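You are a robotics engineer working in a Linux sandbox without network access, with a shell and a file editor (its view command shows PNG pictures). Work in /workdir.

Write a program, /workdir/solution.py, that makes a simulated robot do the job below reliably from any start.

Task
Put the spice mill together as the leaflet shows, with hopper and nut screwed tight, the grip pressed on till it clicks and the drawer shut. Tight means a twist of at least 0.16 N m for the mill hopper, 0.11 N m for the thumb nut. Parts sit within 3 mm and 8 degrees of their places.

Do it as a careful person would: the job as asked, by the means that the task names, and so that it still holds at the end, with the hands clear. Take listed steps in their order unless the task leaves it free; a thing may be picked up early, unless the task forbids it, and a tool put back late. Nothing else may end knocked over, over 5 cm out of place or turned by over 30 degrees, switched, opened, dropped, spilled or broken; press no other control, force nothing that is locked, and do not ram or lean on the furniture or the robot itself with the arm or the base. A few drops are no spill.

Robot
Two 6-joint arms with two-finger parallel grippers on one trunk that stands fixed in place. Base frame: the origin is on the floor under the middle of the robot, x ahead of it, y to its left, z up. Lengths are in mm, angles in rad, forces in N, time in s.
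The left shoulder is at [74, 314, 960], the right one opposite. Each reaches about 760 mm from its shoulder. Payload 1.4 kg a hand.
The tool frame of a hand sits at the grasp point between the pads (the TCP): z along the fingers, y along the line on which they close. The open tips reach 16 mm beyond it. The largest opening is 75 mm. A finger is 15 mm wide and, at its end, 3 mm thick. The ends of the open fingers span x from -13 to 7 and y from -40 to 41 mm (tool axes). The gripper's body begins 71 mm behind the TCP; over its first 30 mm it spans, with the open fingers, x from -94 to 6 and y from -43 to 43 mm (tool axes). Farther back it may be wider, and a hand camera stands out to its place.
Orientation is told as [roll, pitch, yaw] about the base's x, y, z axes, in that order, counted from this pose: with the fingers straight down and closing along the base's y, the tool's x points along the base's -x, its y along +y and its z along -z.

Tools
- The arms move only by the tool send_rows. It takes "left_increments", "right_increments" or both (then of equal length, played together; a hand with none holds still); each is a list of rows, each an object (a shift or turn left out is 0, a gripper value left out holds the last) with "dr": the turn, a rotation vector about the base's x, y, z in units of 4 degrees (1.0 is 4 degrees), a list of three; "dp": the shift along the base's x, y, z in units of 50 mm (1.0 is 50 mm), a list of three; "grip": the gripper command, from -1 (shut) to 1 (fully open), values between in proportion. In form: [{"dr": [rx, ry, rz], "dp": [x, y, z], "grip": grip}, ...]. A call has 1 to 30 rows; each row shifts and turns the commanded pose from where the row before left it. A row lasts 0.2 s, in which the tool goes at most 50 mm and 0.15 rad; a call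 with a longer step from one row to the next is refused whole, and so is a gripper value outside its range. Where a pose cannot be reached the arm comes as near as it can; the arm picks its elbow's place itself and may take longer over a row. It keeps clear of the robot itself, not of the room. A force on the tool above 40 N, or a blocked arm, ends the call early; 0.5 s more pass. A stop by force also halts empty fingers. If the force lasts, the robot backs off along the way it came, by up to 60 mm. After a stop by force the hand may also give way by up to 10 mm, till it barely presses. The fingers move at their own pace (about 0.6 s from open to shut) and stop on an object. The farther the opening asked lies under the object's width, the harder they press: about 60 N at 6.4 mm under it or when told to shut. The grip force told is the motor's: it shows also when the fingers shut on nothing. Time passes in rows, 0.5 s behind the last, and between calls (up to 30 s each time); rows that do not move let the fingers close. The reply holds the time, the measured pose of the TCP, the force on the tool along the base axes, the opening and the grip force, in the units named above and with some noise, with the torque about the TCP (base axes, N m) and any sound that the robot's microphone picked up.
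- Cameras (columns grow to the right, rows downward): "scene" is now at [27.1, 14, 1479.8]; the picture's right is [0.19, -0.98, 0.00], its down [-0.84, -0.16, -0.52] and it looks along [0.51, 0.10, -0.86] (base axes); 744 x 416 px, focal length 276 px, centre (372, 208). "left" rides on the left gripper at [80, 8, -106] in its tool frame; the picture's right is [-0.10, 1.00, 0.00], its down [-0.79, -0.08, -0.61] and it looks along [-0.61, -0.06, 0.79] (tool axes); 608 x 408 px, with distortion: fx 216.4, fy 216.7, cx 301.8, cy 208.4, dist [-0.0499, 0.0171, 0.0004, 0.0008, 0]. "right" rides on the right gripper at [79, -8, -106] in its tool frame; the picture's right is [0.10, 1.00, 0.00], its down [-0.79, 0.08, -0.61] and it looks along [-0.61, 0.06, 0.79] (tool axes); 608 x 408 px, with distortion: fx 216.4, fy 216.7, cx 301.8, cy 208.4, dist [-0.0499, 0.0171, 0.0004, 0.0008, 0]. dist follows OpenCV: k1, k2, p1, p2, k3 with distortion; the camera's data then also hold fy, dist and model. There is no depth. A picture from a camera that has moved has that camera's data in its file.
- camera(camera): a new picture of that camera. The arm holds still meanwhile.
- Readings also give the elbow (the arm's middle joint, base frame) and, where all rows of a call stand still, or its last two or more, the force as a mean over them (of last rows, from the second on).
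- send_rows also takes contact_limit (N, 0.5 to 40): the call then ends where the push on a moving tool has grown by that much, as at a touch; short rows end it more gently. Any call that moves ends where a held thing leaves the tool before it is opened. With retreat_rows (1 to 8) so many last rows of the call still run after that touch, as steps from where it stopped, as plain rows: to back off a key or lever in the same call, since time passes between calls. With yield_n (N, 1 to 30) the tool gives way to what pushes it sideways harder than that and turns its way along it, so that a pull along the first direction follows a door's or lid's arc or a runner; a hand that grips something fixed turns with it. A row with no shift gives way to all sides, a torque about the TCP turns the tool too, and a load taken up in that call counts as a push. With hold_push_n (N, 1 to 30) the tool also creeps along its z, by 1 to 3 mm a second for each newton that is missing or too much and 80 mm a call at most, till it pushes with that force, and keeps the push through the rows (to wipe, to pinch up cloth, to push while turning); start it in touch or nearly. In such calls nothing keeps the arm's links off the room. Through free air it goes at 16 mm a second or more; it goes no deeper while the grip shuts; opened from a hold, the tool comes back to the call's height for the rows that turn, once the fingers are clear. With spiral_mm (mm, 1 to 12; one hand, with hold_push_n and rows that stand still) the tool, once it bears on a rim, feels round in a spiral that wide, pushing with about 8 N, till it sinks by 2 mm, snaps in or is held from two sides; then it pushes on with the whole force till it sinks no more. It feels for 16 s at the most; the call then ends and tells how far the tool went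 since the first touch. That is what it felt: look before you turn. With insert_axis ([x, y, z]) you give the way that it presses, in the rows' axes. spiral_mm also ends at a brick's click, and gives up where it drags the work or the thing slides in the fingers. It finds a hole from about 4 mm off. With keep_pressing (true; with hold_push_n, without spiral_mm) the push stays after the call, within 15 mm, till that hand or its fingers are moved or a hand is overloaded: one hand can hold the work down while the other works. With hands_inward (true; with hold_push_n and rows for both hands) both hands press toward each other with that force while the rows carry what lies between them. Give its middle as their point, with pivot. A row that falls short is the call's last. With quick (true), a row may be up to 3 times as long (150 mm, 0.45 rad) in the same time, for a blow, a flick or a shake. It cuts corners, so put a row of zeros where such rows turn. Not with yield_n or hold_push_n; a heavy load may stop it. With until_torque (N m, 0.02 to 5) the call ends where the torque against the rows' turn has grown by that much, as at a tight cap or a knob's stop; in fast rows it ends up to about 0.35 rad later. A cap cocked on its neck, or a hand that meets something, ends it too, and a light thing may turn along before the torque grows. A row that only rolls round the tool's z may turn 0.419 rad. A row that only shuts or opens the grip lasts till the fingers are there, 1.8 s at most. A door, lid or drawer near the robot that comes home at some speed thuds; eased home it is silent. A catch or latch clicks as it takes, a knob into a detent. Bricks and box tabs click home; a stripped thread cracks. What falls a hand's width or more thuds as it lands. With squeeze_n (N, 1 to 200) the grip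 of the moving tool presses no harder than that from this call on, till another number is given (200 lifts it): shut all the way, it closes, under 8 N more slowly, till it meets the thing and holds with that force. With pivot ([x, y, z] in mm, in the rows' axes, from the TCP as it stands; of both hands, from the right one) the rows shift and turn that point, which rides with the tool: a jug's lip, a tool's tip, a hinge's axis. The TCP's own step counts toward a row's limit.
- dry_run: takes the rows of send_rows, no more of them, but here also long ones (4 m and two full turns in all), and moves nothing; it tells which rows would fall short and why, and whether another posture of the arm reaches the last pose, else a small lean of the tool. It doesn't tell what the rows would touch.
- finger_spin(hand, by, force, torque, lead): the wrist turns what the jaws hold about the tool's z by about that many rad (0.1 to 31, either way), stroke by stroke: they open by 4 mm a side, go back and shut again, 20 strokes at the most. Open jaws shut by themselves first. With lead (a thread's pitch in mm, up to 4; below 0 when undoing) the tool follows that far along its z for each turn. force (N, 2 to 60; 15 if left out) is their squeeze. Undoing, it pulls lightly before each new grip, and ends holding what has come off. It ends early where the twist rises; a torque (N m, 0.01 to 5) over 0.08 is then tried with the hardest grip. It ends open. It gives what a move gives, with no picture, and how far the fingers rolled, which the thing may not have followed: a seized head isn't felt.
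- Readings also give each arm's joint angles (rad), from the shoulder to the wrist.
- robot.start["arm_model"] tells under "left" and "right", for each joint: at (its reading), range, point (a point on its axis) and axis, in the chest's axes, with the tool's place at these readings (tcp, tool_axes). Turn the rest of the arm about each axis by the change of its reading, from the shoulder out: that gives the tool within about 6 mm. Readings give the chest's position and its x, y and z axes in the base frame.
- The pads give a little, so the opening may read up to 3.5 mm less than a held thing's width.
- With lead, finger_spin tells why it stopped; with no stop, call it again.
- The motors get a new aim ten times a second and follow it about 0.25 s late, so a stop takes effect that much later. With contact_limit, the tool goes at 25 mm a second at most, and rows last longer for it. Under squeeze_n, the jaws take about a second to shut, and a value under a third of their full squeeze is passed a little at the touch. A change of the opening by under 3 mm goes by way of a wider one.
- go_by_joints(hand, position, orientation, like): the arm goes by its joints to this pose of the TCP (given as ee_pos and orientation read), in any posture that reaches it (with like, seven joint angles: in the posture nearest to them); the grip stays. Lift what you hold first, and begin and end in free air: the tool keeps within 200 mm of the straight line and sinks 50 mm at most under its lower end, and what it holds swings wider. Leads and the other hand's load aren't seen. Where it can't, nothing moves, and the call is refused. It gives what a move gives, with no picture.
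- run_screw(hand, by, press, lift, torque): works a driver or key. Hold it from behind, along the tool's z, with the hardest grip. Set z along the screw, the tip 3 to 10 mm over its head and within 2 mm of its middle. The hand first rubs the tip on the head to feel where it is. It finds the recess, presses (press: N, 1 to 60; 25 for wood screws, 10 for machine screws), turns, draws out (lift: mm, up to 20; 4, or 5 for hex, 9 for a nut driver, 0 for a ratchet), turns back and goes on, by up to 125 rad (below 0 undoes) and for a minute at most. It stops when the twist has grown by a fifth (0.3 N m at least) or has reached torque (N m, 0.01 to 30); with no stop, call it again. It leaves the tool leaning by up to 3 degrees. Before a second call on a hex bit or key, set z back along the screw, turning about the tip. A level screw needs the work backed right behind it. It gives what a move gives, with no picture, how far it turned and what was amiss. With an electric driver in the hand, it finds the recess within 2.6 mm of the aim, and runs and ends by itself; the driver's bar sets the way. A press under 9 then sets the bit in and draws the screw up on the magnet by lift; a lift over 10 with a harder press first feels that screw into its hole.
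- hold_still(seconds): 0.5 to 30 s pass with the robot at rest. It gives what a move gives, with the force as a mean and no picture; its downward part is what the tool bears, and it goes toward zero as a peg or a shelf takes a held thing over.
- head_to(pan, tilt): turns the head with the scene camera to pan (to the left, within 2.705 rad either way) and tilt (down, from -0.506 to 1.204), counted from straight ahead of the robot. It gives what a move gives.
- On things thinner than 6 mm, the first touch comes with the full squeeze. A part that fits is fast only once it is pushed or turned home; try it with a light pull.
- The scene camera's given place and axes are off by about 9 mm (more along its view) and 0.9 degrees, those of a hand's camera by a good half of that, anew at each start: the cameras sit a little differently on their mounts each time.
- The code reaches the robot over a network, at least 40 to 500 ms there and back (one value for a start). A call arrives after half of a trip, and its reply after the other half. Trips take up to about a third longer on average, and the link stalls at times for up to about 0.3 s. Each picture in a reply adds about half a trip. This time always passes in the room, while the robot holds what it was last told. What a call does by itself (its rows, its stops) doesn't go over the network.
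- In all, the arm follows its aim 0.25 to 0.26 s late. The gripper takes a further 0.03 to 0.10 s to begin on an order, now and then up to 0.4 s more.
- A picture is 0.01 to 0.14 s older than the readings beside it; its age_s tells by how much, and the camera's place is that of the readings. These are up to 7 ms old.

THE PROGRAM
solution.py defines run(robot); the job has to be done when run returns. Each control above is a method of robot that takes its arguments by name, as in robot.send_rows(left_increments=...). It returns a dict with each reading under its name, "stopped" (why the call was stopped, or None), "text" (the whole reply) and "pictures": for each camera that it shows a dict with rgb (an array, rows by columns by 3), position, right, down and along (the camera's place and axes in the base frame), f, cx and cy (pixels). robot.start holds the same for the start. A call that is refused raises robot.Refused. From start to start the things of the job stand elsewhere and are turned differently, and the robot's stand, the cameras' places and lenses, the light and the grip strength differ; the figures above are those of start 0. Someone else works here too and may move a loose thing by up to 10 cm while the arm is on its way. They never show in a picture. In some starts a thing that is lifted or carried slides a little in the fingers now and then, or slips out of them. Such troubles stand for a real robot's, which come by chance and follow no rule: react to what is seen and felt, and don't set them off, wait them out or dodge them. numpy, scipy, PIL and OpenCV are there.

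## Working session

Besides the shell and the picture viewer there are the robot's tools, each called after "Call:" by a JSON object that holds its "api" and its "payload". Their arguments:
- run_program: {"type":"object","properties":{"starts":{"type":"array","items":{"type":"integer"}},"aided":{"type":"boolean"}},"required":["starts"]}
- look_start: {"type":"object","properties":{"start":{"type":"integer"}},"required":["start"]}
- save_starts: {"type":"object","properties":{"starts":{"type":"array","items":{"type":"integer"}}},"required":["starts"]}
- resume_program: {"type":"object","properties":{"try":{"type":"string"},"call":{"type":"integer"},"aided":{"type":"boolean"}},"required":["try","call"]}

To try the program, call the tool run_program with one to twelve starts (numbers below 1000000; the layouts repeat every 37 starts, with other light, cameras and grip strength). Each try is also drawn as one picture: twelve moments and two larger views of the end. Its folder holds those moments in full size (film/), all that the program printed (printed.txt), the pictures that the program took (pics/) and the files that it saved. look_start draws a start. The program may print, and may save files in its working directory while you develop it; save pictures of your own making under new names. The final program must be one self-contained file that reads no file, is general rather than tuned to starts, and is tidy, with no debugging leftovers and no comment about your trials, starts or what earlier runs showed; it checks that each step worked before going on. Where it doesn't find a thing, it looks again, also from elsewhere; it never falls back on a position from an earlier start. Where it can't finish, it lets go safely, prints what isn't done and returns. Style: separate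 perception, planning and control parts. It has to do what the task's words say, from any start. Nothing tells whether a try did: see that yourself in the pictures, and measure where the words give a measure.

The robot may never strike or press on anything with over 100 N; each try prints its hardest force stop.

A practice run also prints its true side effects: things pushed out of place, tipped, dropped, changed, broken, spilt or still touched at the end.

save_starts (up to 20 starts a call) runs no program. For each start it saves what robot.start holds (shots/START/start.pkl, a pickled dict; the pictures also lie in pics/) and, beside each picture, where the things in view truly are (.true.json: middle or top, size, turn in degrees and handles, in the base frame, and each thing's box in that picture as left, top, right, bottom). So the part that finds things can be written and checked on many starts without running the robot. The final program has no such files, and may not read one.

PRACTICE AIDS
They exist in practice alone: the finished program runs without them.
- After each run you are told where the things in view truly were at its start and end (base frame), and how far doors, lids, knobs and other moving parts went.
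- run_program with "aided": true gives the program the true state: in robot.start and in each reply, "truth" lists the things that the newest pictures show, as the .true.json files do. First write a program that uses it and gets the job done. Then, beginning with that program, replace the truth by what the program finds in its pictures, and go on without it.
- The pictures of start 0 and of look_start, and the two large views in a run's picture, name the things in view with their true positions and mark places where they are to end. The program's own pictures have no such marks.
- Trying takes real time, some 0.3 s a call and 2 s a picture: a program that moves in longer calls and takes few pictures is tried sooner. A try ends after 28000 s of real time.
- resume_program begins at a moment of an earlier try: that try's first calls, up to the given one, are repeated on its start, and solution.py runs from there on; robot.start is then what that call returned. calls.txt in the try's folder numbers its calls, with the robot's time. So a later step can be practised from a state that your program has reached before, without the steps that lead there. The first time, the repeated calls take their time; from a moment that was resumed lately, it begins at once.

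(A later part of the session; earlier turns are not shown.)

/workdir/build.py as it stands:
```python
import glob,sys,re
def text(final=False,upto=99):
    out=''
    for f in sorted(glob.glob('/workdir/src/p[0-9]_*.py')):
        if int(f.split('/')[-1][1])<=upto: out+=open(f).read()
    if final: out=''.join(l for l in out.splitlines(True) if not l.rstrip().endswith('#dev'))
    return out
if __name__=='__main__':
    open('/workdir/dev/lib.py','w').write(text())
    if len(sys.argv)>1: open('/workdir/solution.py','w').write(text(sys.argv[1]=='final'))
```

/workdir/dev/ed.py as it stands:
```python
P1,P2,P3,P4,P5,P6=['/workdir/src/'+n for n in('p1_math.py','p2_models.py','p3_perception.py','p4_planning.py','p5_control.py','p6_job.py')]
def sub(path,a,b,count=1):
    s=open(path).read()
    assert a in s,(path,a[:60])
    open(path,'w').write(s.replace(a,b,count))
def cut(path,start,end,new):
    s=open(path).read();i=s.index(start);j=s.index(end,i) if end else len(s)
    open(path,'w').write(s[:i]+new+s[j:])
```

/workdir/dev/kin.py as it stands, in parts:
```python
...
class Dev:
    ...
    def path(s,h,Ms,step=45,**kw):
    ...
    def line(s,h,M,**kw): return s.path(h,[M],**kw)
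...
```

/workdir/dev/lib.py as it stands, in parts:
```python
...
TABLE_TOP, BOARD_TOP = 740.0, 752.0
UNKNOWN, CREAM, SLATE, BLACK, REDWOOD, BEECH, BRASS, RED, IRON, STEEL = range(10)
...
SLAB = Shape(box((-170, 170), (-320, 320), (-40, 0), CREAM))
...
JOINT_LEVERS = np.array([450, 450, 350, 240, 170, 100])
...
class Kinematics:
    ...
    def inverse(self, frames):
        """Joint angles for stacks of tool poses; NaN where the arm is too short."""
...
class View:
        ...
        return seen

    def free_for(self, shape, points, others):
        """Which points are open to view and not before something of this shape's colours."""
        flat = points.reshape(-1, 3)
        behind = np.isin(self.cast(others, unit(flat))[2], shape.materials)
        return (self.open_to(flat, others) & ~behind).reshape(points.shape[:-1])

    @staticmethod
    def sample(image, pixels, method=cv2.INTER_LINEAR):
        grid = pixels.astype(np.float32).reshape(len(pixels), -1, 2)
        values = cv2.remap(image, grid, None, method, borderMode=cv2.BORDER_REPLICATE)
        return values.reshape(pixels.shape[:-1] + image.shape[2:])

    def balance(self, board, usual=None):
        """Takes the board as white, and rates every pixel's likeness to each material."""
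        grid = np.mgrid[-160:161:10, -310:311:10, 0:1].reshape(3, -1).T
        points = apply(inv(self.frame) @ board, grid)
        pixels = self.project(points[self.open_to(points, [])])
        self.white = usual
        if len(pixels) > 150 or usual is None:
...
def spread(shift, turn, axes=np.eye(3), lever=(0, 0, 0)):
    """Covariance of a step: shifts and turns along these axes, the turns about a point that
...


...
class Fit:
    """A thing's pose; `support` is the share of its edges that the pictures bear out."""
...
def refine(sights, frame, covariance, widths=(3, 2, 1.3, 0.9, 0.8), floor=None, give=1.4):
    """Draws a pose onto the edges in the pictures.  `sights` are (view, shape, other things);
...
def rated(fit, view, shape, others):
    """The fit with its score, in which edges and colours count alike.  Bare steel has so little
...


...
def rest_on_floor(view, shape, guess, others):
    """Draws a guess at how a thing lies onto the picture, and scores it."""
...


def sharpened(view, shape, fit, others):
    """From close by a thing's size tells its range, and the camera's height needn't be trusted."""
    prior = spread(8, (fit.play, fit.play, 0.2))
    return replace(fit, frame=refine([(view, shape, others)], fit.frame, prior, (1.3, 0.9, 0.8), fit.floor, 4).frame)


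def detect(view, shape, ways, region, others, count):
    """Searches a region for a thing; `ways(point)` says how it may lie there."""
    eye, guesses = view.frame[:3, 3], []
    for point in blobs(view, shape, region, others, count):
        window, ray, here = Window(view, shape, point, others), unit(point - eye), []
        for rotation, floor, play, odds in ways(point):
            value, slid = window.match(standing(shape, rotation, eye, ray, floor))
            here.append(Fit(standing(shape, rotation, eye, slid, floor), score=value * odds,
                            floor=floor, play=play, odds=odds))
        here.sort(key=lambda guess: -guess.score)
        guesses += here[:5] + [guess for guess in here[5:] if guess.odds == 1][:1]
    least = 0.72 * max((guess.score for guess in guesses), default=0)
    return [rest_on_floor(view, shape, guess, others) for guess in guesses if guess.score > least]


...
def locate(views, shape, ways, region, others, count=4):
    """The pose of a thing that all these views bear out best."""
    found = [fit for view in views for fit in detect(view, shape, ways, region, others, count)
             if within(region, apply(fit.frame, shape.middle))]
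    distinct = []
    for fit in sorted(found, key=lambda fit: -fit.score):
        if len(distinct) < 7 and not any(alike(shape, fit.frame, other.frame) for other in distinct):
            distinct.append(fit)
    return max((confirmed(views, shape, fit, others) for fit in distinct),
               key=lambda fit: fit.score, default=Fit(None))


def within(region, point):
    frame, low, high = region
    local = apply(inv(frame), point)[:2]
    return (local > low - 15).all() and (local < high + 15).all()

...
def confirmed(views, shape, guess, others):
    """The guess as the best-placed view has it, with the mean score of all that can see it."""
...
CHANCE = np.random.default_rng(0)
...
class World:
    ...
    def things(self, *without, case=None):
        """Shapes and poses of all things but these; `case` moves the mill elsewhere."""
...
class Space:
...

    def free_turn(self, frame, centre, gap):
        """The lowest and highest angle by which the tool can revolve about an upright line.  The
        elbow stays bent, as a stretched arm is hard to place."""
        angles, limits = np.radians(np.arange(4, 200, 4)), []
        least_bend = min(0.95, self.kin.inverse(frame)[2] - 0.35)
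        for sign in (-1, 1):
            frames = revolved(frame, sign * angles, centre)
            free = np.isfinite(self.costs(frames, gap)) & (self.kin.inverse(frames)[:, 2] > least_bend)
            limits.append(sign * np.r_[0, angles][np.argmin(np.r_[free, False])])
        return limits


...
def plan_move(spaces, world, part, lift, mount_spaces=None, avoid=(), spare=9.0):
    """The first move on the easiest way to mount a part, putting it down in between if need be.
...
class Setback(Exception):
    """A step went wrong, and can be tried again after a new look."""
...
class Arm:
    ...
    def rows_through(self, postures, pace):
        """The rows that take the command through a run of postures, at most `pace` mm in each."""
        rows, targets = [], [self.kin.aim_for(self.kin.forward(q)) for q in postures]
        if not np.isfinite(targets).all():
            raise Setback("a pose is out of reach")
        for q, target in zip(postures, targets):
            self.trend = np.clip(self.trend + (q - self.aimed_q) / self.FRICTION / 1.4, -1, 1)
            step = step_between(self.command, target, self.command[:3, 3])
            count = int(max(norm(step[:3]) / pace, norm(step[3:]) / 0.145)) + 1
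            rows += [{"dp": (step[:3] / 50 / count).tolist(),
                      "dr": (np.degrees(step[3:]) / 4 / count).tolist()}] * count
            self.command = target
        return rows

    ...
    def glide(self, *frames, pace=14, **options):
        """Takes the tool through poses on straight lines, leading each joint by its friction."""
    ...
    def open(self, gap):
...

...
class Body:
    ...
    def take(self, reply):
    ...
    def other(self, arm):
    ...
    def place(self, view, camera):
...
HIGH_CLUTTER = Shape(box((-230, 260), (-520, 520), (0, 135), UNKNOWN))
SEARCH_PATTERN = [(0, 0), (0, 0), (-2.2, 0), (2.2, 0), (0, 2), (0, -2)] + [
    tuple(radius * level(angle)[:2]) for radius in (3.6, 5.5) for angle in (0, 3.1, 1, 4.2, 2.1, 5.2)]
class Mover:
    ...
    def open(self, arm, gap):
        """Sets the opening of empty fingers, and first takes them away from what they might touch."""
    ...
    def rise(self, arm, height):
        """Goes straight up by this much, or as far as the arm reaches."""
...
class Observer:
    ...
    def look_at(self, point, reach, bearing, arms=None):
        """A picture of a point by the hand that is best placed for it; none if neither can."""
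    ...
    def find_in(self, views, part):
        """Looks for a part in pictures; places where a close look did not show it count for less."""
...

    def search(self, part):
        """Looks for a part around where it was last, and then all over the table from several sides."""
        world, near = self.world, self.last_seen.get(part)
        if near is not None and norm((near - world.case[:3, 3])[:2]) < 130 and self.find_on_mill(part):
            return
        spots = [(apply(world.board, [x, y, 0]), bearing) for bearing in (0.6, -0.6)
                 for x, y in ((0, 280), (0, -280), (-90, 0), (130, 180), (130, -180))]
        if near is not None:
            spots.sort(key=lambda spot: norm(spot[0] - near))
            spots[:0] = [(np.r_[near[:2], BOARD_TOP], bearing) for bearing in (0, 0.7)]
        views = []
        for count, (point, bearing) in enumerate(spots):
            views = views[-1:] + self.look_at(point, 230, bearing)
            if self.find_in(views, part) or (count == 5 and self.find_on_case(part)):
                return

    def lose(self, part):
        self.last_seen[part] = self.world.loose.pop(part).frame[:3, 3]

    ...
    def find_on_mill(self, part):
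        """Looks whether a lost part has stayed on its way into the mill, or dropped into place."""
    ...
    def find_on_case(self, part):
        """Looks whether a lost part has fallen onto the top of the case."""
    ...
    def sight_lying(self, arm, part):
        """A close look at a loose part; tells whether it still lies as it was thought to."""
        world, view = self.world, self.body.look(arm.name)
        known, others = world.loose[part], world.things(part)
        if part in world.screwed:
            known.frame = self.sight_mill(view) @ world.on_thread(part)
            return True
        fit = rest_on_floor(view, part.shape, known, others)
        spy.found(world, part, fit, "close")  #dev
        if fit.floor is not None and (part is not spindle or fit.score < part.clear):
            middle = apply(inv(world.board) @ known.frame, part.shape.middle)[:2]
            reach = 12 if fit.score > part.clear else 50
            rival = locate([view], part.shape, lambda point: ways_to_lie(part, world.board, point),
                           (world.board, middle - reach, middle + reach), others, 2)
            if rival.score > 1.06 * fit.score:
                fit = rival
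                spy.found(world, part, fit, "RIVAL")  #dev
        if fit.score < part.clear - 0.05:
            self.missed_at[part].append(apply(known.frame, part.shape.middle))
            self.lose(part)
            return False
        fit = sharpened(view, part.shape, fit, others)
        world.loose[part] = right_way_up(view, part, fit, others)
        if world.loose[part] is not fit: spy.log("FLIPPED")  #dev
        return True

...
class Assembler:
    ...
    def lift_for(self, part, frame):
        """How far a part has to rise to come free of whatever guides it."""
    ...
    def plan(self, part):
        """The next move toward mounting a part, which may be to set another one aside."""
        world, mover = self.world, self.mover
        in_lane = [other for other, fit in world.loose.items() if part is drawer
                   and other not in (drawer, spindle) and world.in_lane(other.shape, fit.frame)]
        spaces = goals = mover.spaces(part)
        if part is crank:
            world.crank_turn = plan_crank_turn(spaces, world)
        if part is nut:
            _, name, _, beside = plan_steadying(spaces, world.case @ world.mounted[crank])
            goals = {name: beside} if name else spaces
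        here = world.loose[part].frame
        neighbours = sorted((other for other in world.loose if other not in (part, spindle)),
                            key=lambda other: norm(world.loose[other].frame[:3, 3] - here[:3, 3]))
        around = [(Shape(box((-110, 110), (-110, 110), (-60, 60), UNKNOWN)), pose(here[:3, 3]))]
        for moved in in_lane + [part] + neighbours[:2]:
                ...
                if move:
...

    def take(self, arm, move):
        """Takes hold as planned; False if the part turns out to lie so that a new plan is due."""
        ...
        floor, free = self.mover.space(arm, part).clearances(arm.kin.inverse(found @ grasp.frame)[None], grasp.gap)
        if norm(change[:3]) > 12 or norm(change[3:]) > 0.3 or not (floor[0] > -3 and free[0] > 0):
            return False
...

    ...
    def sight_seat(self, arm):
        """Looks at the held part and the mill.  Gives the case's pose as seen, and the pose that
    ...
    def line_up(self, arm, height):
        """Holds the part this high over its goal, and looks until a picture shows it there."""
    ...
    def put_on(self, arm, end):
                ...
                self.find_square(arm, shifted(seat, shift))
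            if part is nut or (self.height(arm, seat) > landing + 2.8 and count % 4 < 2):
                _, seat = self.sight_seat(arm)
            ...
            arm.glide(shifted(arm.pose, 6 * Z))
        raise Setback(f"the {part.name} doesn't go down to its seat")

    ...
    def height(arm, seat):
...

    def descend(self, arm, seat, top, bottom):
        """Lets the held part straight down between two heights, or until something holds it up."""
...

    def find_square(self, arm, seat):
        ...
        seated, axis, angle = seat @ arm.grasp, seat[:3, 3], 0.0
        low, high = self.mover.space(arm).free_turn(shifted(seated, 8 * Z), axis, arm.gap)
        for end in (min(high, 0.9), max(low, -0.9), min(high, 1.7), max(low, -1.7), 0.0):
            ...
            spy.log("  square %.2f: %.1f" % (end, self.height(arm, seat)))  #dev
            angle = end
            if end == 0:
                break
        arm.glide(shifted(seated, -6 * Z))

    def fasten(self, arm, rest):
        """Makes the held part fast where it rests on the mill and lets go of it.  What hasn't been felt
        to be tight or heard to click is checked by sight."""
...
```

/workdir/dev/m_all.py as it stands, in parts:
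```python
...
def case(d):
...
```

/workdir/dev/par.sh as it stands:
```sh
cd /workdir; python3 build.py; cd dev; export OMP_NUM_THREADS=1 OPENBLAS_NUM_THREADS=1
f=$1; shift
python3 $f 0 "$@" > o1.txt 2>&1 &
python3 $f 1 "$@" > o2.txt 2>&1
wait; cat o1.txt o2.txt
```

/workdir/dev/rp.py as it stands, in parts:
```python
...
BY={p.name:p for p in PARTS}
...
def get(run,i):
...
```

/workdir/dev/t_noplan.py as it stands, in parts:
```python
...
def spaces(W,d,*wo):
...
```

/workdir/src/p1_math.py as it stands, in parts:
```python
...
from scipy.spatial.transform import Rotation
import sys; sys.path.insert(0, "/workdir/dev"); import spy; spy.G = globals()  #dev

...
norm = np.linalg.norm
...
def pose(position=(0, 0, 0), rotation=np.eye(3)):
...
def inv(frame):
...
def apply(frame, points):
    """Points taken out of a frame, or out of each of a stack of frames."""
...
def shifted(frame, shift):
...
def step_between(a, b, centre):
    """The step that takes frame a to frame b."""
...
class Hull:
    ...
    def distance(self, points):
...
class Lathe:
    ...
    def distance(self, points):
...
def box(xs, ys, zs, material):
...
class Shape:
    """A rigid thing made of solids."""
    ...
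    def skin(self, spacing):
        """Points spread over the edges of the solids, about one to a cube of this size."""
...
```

```bash
cd /workdir; cp -r src /tmp/src_bak7; cat > /tmp/e.py <<'E'
import sys;sys.path.insert(0,'/workdir/dev')
from ed import *
# close look with a loose floor
cut(P3,'def sharpened(','def detect(','''def sharpened(view, shape, fit, others):
    """From close by a thing's size tells its range, and the camera's height needn't be trusted."""
    prior = spread(12, (fit.play, fit.play, 0.2))
    fits = [refine([(view, shape, others)], fit.frame, prior, widths, fit.floor, 4)
            for widths in ((1.3, 0.9, 0.8), (4, 3, 2, 1.3, 0.9, 0.8))]
    return max((rated(replace(fit, frame=new.frame, support=new.support), view, shape, others) for new in fits),
               key=lambda fit: fit.score)


''')
sub(P3,'''    return max((confirmed(views, shape, fit, others) for fit in distinct),
               key=lambda fit: fit.score, default=Fit(None))
''','''    return max((confirmed(views, shape, fit, others) for fit in distinct),
               key=lambda fit: fit.score * (0.85 if sunk(region, shape, fit) else 1), default=Fit(None))


def sunk(region, shape, fit):
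    """Whether a thing would stick in the board."""
    return fit.frame is None or SLAB.distance(apply(inv(region[0]) @ fit.frame, shape.skin(8)), 1).min() < -7
''')
sub(P6,'''        fit = rest_on_floor(view, part.shape, known, others)
        spy.found''','''        fit = sharpened(view, part.shape, rest_on_floor(view, part.shape, known, others), others)
        spy.found''')
sub(P6,'''            if rival.score > 1.06 * fit.score:
                fit = rival
''','''            rival = rival if rival.frame is None else sharpened(view, part.shape, rival, others)
            if rival.score > 1.06 * fit.score:
                fit = rival
''')
sub(P6,'''        fit = sharpened(view, part.shape, fit, others)
        world.loose[part] = right''','''        world.loose[part] = right''')
sub(P6,'if norm(change[:3]) > 12 or','if norm(change[:3]) > 18 or')
# planning without a way
cut(P6,'        here = world.loose[part].frame\n','    def take(self, arm, move)','''        here = pose(apply(world.loose[part].frame, part.shape.middle))
        ranges = {other: norm(apply(inv(here) @ fit.frame, other.shape.middle)) for other, fit in world.loose.items()}
        neighbours = [other for other in sorted(ranges, key=ranges.get)
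                      if other not in (part, spindle) and ranges[other] < 2 * AROUND.high[0] / 1.7]
        for moved in in_lane + [part] + neighbours:
            for spare in (9.0, 4.5):
                lift = self.lift_for(moved, world.loose[moved].frame)
                move = (plan_move(spaces, world, part, lift, goals, spare=spare) if moved is part else
                        plan_move(mover.spaces(moved), world, moved, lift, avoid=[(AROUND, here)], spare=spare))
                if move:
                    return move
        self.observer.lose(part)
        raise Setback(f"there is no way to take the {part.name} where it seems to lie")

''')
sub(P6,'ranges[other] < 2 * AROUND.high[0] / 1.7]','ranges[other] < 130]')
sub(P6,'SEARCH_PATTERN = ','AROUND = Shape(box((-110, 110), (-110, 110), (-60, 60), UNKNOWN))\nSEARCH_PATTERN = ')
cut(P6,'    def search(self, part):','    def lose(self, part):','''    def search(self, part):
        """Looks for a part around where it was last, and then all over the table from several sides."""
        world, near, views = self.world, self.last_seen.get(part), []
        by_mill = near is not None and norm((near - world.case[:3, 3])[:2]) < 130
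        if by_mill and self.find_on_mill(part):
            return
        spots = [(apply(world.board, [x, y, 0]), bearing) for bearing in (0.6, -0.6)
                 for x, y in ((0, 280), (0, -280), (-90, 0), (130, 180), (130, -180))]
        if near is not None:
            near, bearing = np.r_[near[:2], BOARD_TOP], CHANCE.uniform(-0.3, 0.3)
            spots = [(near, bearing + 0.45)] + sorted(spots, key=lambda spot: norm(spot[0] - near))
            views = self.look_at(near, 230, bearing - 0.45)
        for count, (point, bearing) in enumerate(spots):
            views = views[-1:] + self.look_at(point, 230, bearing)
            if self.find_in(views, part) or (count == (0 if by_mill else 5) and self.find_on_case(part)):
                return

''')
sub(P6,'''        self.last_seen[part] = self.world.loose.pop(part).frame[:3, 3]''','''        self.last_seen[part] = apply(self.world.loose.pop(part).frame, part.shape.middle)''')
# the crank's square
sub(P4,'''    def free_turn(self, frame, centre, gap):
        """The lowest and highest angle by which the tool can revolve about an upright line.  The
        elbow stays bent, as a stretched arm is hard to place."""''','''    def free_turn(self, frame, centre, gap, stretch=0.35):
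        """The lowest and highest angle by which the tool can revolve about an upright line.  A
        stretched arm is hard to place, so an elbow that is little bent opens by `stretch` at most."""''')
sub(P4,'self.kin.inverse(frame)[2] - 0.35)','self.kin.inverse(frame)[2] - stretch)')
sub(P6,'free_turn(shifted(seated, 8 * Z), axis, arm.gap)','free_turn(shifted(seated, 8 * Z), axis, arm.gap, 0.1)')
sub(P6,'''            angle = end
            if end == 0:
                break
        arm.glide(shifted(seated, -6 * Z))
''','''            angle = end
            if self.height(arm, seat) > 22:
                return
            if end == 0:
                break
        arm.glide(shifted(seated, -6 * Z))
''')
cut(P6,'            if part is nut or (self.height(arm, seat) > landing + 2.8','        raise Setback(f"the {part.name} doesn\'t go down to its seat")','''            if part is nut or self.beside(arm, seat) or (self.height(arm, seat) > landing + 2.8 and count % 4 < 2):
                _, seat = self.sight_seat(arm)
                spy.log("  seen at %s" % (arm.held_pose - seat)[:3, 3].round(1))  #dev
            if self.beside(arm, seat):
                spy.log("BESIDE")  #dev
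                self.mover.rise(arm, max(6, part.entry + 14 - self.height(arm, seat)))
                _, seat = self.line_up(arm, part.entry + 14)
            elif self.height(arm, seat) < landing + part.leeway:
                return shifted(seat, self.height(arm, seat) * Z)
            top = min(self.height(arm, seat) + 4, part.entry + 4)
            arm.glide(shifted(arm.pose, 6 * Z))
''')
sub(P6,'''    def descend(self, arm, seat, top, bottom):''','''    @staticmethod
    def beside(arm, seat):
        return norm((arm.held_pose - seat)[:2, 3]) > 9

    def descend(self, arm, seat, top, bottom):''')
sub(P5,'''            self.trend = np.clip(self.trend + (q - self.aimed_q) / self.FRICTION / 1.4, -1, 1)
            step = step_between(self.command, target, self.command[:3, 3])
            count = int(max(norm(step[:3]) / pace, norm(step[3:]) / 0.145)) + 1
''','''            turns, step = q - self.aimed_q, step_between(self.command, target, self.command[:3, 3])
            self.trend = np.clip(self.trend + turns / self.FRICTION / 1.4, -1, 1)
            count = int(np.nanmax([norm(step[:3]) / pace, norm(step[3:]) / 0.145, norm(turns * JOINT_LEVERS) / 65])) + 1
''')
E
python3 /tmp/e.py; python3 build.py; cd dev; python3 names.py | grep -v "unused local"; grep -n "def distance" -A22 ../src/p1_math.py | head -90; grep -h "seen at" ../runs/03[4-6]_*/log.txt | python3 -c "
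import sys,re,numpy as np
E=np.array([[float(x) for x in re.search(r'\[(.*?)\]',l)[1].split()] for l in sys.stdin]);r=np.linalg.norm(E[:,:2],axis=1);print(len(E),np.percentile(r,[50,75,90,95,99,100]));print(E[r>6])"
```

```text
stored, never read set()
lines 2769 longest 120
155:    def distance(self, points):
156-        return (points @ self.planes[:, :3].T + self.planes[:, 3]).max(1)
157-
158-    def edges(self, eye, spacing):
159-        """Points on the edges, with their tangents and outward directions."""
160-        return [line_samples(a, b, out, spacing) for a, b, out in self.creases]
161-
162-
163-class Lathe:
164-    """A solid of revolution; its profile runs counter-clockwise through (radius, height)."""
165-
166-    def __init__(self, profile, material, place=None):
167-        self.profile, self.material = np.array(profile, float), material
168-        self.place = np.eye(4) if place is None else place
169-        a, b = self.profile, np.roll(self.profile, -1, 0)
170-        normals = unit((b - a)[:, ::-1] * [1, -1])
171-        before = np.roll(normals, 1, 0)
172-        self.rings = [(p, unit(n + m), n, m) for p, n, m in zip(a, normals, before) if p[0] > 0]
173-        real = a[:, 0] + b[:, 0] > 0
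174-        self.a, self.b, self.normals = a[real], b[real], normals[real]
175-        around = np.array([level(t) for t in np.arange(16) * np.pi / 8])
176-        self.corners = apply(self.place, np.vstack([r * around + z * Z for r, z in a]))
177-
--
203:    def distance(self, points):
204-        points = apply(inv(self.place), points)
205-        flat = np.c_[np.hypot(points[:, 0], points[:, 1]), points[:, 2]][:, None] - self.a
206-        along = self.b - self.a
207-        share = np.clip((flat * along).sum(2) / (along ** 2).sum(1), 0, 1)
208-        gaps = norm(flat - share[..., None] * along, axis=2).min(1)
209-        with np.errstate(all="ignore"):
210-            crossing = flat[..., 1] / along[:, 1]
211-            crossed = (crossing >= 0) & (crossing < 1) & (crossing * along[:, 0] > flat[..., 0])
212-        return np.where(crossed.sum(1) % 2, -gaps, gaps)
213-
214-    def edges(self, eye, spacing):
215-        eye, found = apply(inv(self.place), eye), []
216-        for (r, z), out, _, _ in self.rings:
217-            count = max(10, int(2 * np.pi * r / spacing))
218-            t = (np.arange(count) + 0.5) * 2 * np.pi / count
219-            radial = np.c_[np.cos(t), np.sin(t), 0 * t]
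220-            found.append((r * radial + z * Z, np.cross(Z, radial), out[0] * radial + out[1] * Z))
221-        for a, b, n in zip(self.a, self.b, self.normals):
222-            cosine = (n @ a - n[1] * eye[2]) / (n[0] * norm(eye[:2]) + 1e-9)
223-            if n[0] > 0.05 and abs(cosine) < 1:
224-                for side in (-1, 1):
225-                    radial = level(heading(eye) + side * np.arccos(cosine))
--
259:    def distance(self, points, within):
260-        """How far the points lie outside; exact only where that is less than `within`."""
261-        out = np.full(len(points), np.inf)
262-        within = np.broadcast_to(within, out.shape)
263-
264-        def close_to(corners, among):
265-            for axis in (2, 1, 0):
266-                values, margin = points[among, axis], within[among]
267-                among = among[(values > corners[:, axis].min() - margin)
268-                              & (values < corners[:, axis].max() + margin)]
269-            return among
270-
271-        around = close_to(self.corners, np.arange(len(points)))
272-        for solid in self.solids if len(around) else ():
273-            near = close_to(solid.corners, around)
274-            out[near] = np.minimum(out[near], solid.distance(points[near]))
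275-        return out
276-
277-    @functools.cache
278-    def skin(self, spacing):
279-        """Points spread over the edges of the solids, about one to a cube of this size."""
280-        points = np.vstack([edge[0] for solid in self.solids
281-                            for edge in solid.edges(1e4 * X, spacing / 2)] + [self.corners])
112 [ 3.21323261  5.60958935  7.30948474  7.75934099 12.56891384 16.26591528]
[[  6.9  -0.8  11.6]
 [  5.6   4.6  33.4]
 [  5.8   4.7  34.9]
 [  1.6   6.1  25.6]
 [  7.5  -1.8  24. ]
 [  6.1  -1.   11.5]
 [  7.4  -1.3  11.5]
 [  5.2  -5.9  25.4]
 [  7.8  -0.5  12. ]
 [ 10.4  -7.6  12.1]
 [  7.4   3.6  12.4]
 [ 11.7 -11.3  12.3]
 [  6.9  -0.9  11.4]
 [  6.5   3.4  34.9]
 [  5.    4.   24.1]
 [  4.8   5.1  35. ]
 [  7.1  -2.4  11.9]
 [  6.2  -0.4  10.8]
 [  9.8  -2.2  11.8]
 [  6.8  -2.7  11.9]
 [  3.   -6.   11.5]
 [  2.1   6.5  25.3]]
```

```bash
cd /workdir/dev; cat > t_close.py <<'E'
from rp import *
import re,sys
def old_sharp(view,shape,fit,others):
    return replace(fit,frame=refine([(view,shape,others)],fit.frame,spread(8,(fit.play,fit.play,0.2)),(1.3,0.9,0.8),fit.floor,4).frame)
runs=sorted(glob.glob('/workdir/runs/03[456]_*'))[int(sys.argv[1])::2]
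n=0
for r in runs:
    run=os.path.basename(r);seen=0
    for l in open(r+'/log.txt'):
        m=re.search(r'#(\d+) close (.*?) (\d\.\d\d) ',l)
        if not m: continue
        seen+=1
        if seen>14: break
        p=BY[m[2]];v,W,d=get(run,int(m[1]));O=W.things(p);k=W.loose[p]
        f=rest_on_floor(v,p.shape,k,O);a=rated(old_sharp(v,p.shape,f,O),v,p.shape,O);b=sharpened(v,p.shape,f,O)
        s=step_between(a.frame,b.frame,apply(a.frame,p.shape.middle));n+=1
        if norm(s[:3])>1.5 or f.score>b.score+0.04: print(run,m[1],p.name,'first %.2f old %.2f new %.2f'%(f.score,a.score,b.score),s[:3].round(1),np.degrees(s[3:]).round(1),flush=True)
print(n)
E
time bash par.sh t_close.py; nproc
```

```text
034_start211 23 drawer first 0.22 old 0.22 new 0.36 [  3.  -12.2 -18.3] [ 0.   0.  -3.8]
034_start211 31 ring burr first 0.43 old 0.43 new 0.63 [-12.6  -6.8   7.8] [-0.1  0.1 -0. ]
034_start211 33 ring burr first 0.12 old 0.12 new 0.14 [-6.8  6.5  7.8] [-0.   0.   0.1]
034_start211 39 ring burr first 0.67 old 0.67 new 0.75 [-8.4  5.6  7.8] [-0.1 -0.  -0.3]
034_start211 60 collar first 0.26 old 0.26 new 0.43 [-1.4 -8.7  0.9] [-0. -0. -0.]
034_start213 42 crank first 0.48 old 0.48 new 0.56 [0.1 0.2 4.6] [-0.1 -0.1 -0. ]
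034_start213 46 thumb nut first 0.55 old 0.56 new 0.84 [-3.1  3.7  8.9] [-0.  0. -0.]
034_start213 51 grip first 0.52 old 0.53 new 0.85 [-0.   0.2 10.6] [-0.1  0.  -0.1]
034_start216 51 thumb nut first 0.00 old 0.00 new 0.01 [-4.7  1.  -0.4] [-0.2  0.1  0.1]
035_start248 48 thumb nut first 0.54 old 0.54 new 0.81 [-0.4 -2.5  5.9] [ 0.  0. -0.]
035_start254 64 grip first 0.00 old 0.00 new 0.00 [ 6.7 -4.9 -2. ] [-0.  0.  0.]
035_start257 40 collar first 0.71 old 0.72 new 0.71 [ 1.2 -1.  -1.4] [-0.3  0.5  0.8]
035_start257 48 thumb nut first 0.58 old 0.58 new 0.87 [0.1 0.2 6.8] [ 0.  0. -0.]
036_start260 70 grip first 0.63 old 0.62 new 0.65 [-0.3  1.9 -1.8] [-6.7 -1.6 -0.9]
036_start262 45 thumb nut first 0.62 old 0.63 new 0.85 [-5.1  3.7  8.4] [-0. -0.  0.]
036_start293 17 cover first 0.76 old 0.76 new 0.77 [-0.1  2.4  1.3] [-0.2 -0.   0.4]
036_start293 53 thumb nut first 0.57 old 0.57 new 0.85 [0.  0.6 6.7] [ 0.  0. -0.]
215
034_start212 57 thumb nut first 0.01 old 0.01 new 0.01 [ 4.9 -3.1 -2. ] [-0.  0. -0.]
035_start250 41 crank first 0.49 old 0.49 new 0.60 [ 0.7 -1.1  3.5] [-0. -0.  0.]
035_start256 17 cover first 0.15 old 0.15 new 0.16 [-0.7 -8.3 -5.5] [ 0. -0. -0.]
035_start256 38 cover first 0.81 old 0.81 new 0.81 [-0.9 -1.3  0.9] [ 0.1 -0.  -0.4]
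035_start256 53 thumb nut first 0.63 old 0.63 new 0.86 [ 0.8 -1.9  5.7] [0. 0. 0.]
036_start261 45 collar first 0.04 old 0.04 new 0.04 [ 5.  -4.   1.6] [ 0. -0. -0.]
036_start263 43 crank first 0.35 old 0.35 new 0.58 [-9.  -4.8 16. ] [-0.  -0.   3.4]
036_start265 52 grip first 0.05 old 0.05 new 0.08 [ 1.9  5.5 -0.1] [-0.  0. -0.]
036_start285 49 thumb nut first 0.60 old 0.60 new 0.85 [ 0.  -1.4  5.8] [ 0.  0. -0.]
036_start285 62 grip first 0.01 old 0.01 new 0.02 [ 4.   1.7 -1.3] [-0.  0. -0.]
036_start294 50 thumb nut first 0.60 old 0.60 new 0.87 [-0.4  1.   7.6] [ 0.  0. -0.]
217
2
real	1m10.721s
user	2m13.533s
sys	0m0.595s
```

```bash
cd /workdir; grep -h '#4[345] ' runs/036_start263/log.txt | grep -v '^[23]'| cut -c3-200; echo; grep -h '#3[1239] ' runs/034_start211/log.txt | grep -v '^[23]'| cut -c3-200; echo;  grep -h '#4[68] ' runs/034_start213/log.txt runs/035_start248/log.txt | grep -v '^[23]'| cut -c3-200; cd dev; python3 rp.py ../v/a.png 3 600 full 036_start263:43 034_start211:31,39 034_start213:46,51 035_start248:48
```

```text
 454s c236 #43 close crank 0.35 (0.38) at [ 575. -192.  753.] tilt 0 |true err [  6.1   1.6 -13.1] tilt 0 dyaw -2.7
 454s c236 #43 RIVAL crank 0.58 (0.76) at [ 567. -195.  767.] tilt 0 |true err [-2.  -1.4  1.1] tilt 0 dyaw 0.5
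 460s c238 #44 MOVE crank right mount hold (24, 0, 8) pitch 45>45 gap 29 cost 2.6 to [473.  27. 908.]
 467s c240 #45 close crank 0.56 (0.75) at [ 566. -195.  768.] tilt 0 |true err [-2.5 -1.2  1.5] tilt 0 dyaw -0.0
 472s c244 #45 picked gap 10.9 miss [-0.3  0.6 -0.2]

 288s c120 #31 close ring burr 0.42 (0.29) at [518. 371. 753.] tilt 0 |true err [ 20.8   6.3 -11.4] tilt 0
 288s c120 #31 RIVAL ring burr 0.66 (0.60) at [507. 358. 757.] tilt 0 |true err [ 8.9 -6.7 -7. ] tilt 0
 292s c122 #32 MOVE ring burr left mount hold (0, 0, 20) pitch 30>30 gap 60 cost 0.5 to [451. 138. 828.]
 297s c124 #33 close ring burr 0.07 (0.34) at [508. 357. 754.] tilt 0 |true err [ 10.1  -8.  -10. ] tilt 0
 297s c124 #33 RIVAL ring burr 0.31 (0.38) at [484. 305. 764.] tilt 108 |true err [-13.4 -60.   -0.3] tilt 0
 322s c138 #39 close ring burr 0.61 (0.61) at [508. 363. 756.] tilt 0 |true err [10.2 -2.6 -8.2] tilt 0
 327s c141 #39 picked gap 40.3 miss [ 0.2  0.5 -0. ]

 500s c270 #46 close thumb nut 0.55 (0.45) at [558. -89. 762.] tilt 0 |true err [-0.7 -6.   0.3] tilt 0
 500s c270 #46 RIVAL thumb nut 0.84 (0.79) at [561. -91. 767.] tilt 0 |true err [ 1.5 -8.1  4.9] tilt 0
 507s c276 #46 picked gap 22.1 miss [0.7 1.1 0.6]
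 523s c286 #48 mill 0.73 [-2.4 -3.8  0.8] [ 0.04  0.01 -0.13]
 523s c286 #48 crank seen 0.41 (0.70) turn -7.5 pin [ 69.1  -8.5 150.8] |true -8
 528s c290 #48 strokes -1.40 1.19
 731s c352 #48   stroke 6.26 h -5.2 M 0.02 STOP
 742s c366 #48 TIGHT 6.39 turns [0.11, 0.18, 0.11, 0.1, 0.18, 0.11, 0.21, 0.23, 0.12, 0.17, 0.2, 0.28]
 566s c280 #46 mill 0.69 [-0.7 -1.6  1.9] [ 0.02  0.01 -0.19]
 566s c280 #46 VERIFY crank 0.45 off [0.1 0.7 0.8] tilt 5.5 |true foot 149.0 (seat 156.3) tilt 5
 566s c280 #46 crank seen 0.46 (0.71) turn -2.9 pin [ 69.6  -2.9 150.3] |true -3
 583s c286 #48 close thumb nut 0.54 (0.47) at [ 272. -217.  751.] tilt 0 |true err [-2.2 -9.4  0.9] tilt 0
 583s c286 #48 RIVAL thumb nut 0.81 (0.77) at [ 270. -224.  754.] tilt 0 |true err [ -3.3 -15.6   4.1] tilt 0
```

View /workdir/v/a.png

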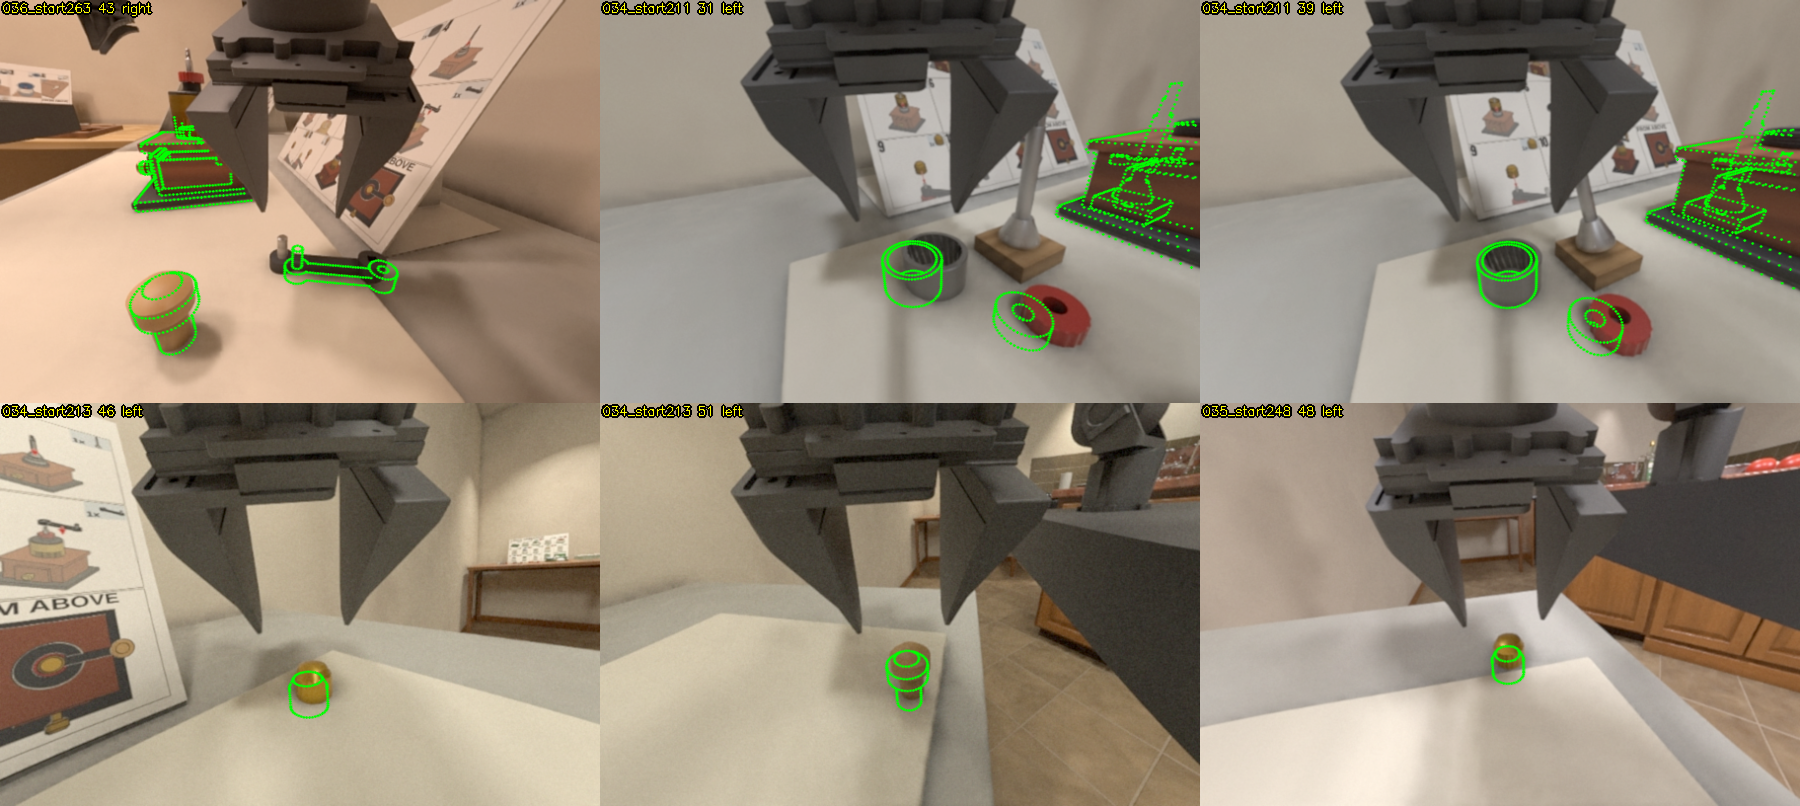

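```bash
cd /workdir; sed -i "s/^FAULTS=.*;injected=False/FAULTS=[None];injected=False/" dev/spy.py; grep -n '^FAULTS' dev/spy.py; cat build.py; python3 build.py dev; python3 -c "import ast;ast.parse(open('solution.py').read())"
```

```text
69:FAULTS=[None];injected=False;dice=None
import glob,sys,re
def text(final=False,upto=99):
    out=''
    for f in sorted(glob.glob('/workdir/src/p[0-9]_*.py')):
        if int(f.split('/')[-1][1])<=upto: out+=open(f).read()
    if final: out=''.join(l for l in out.splitlines(True) if not l.rstrip().endswith('#dev'))
    return out
if __name__=='__main__':
    open('/workdir/dev/lib.py','w').write(text())
    if len(sys.argv)>1: open('/workdir/solution.py','w').write(text(sys.argv[1]=='final'))
```

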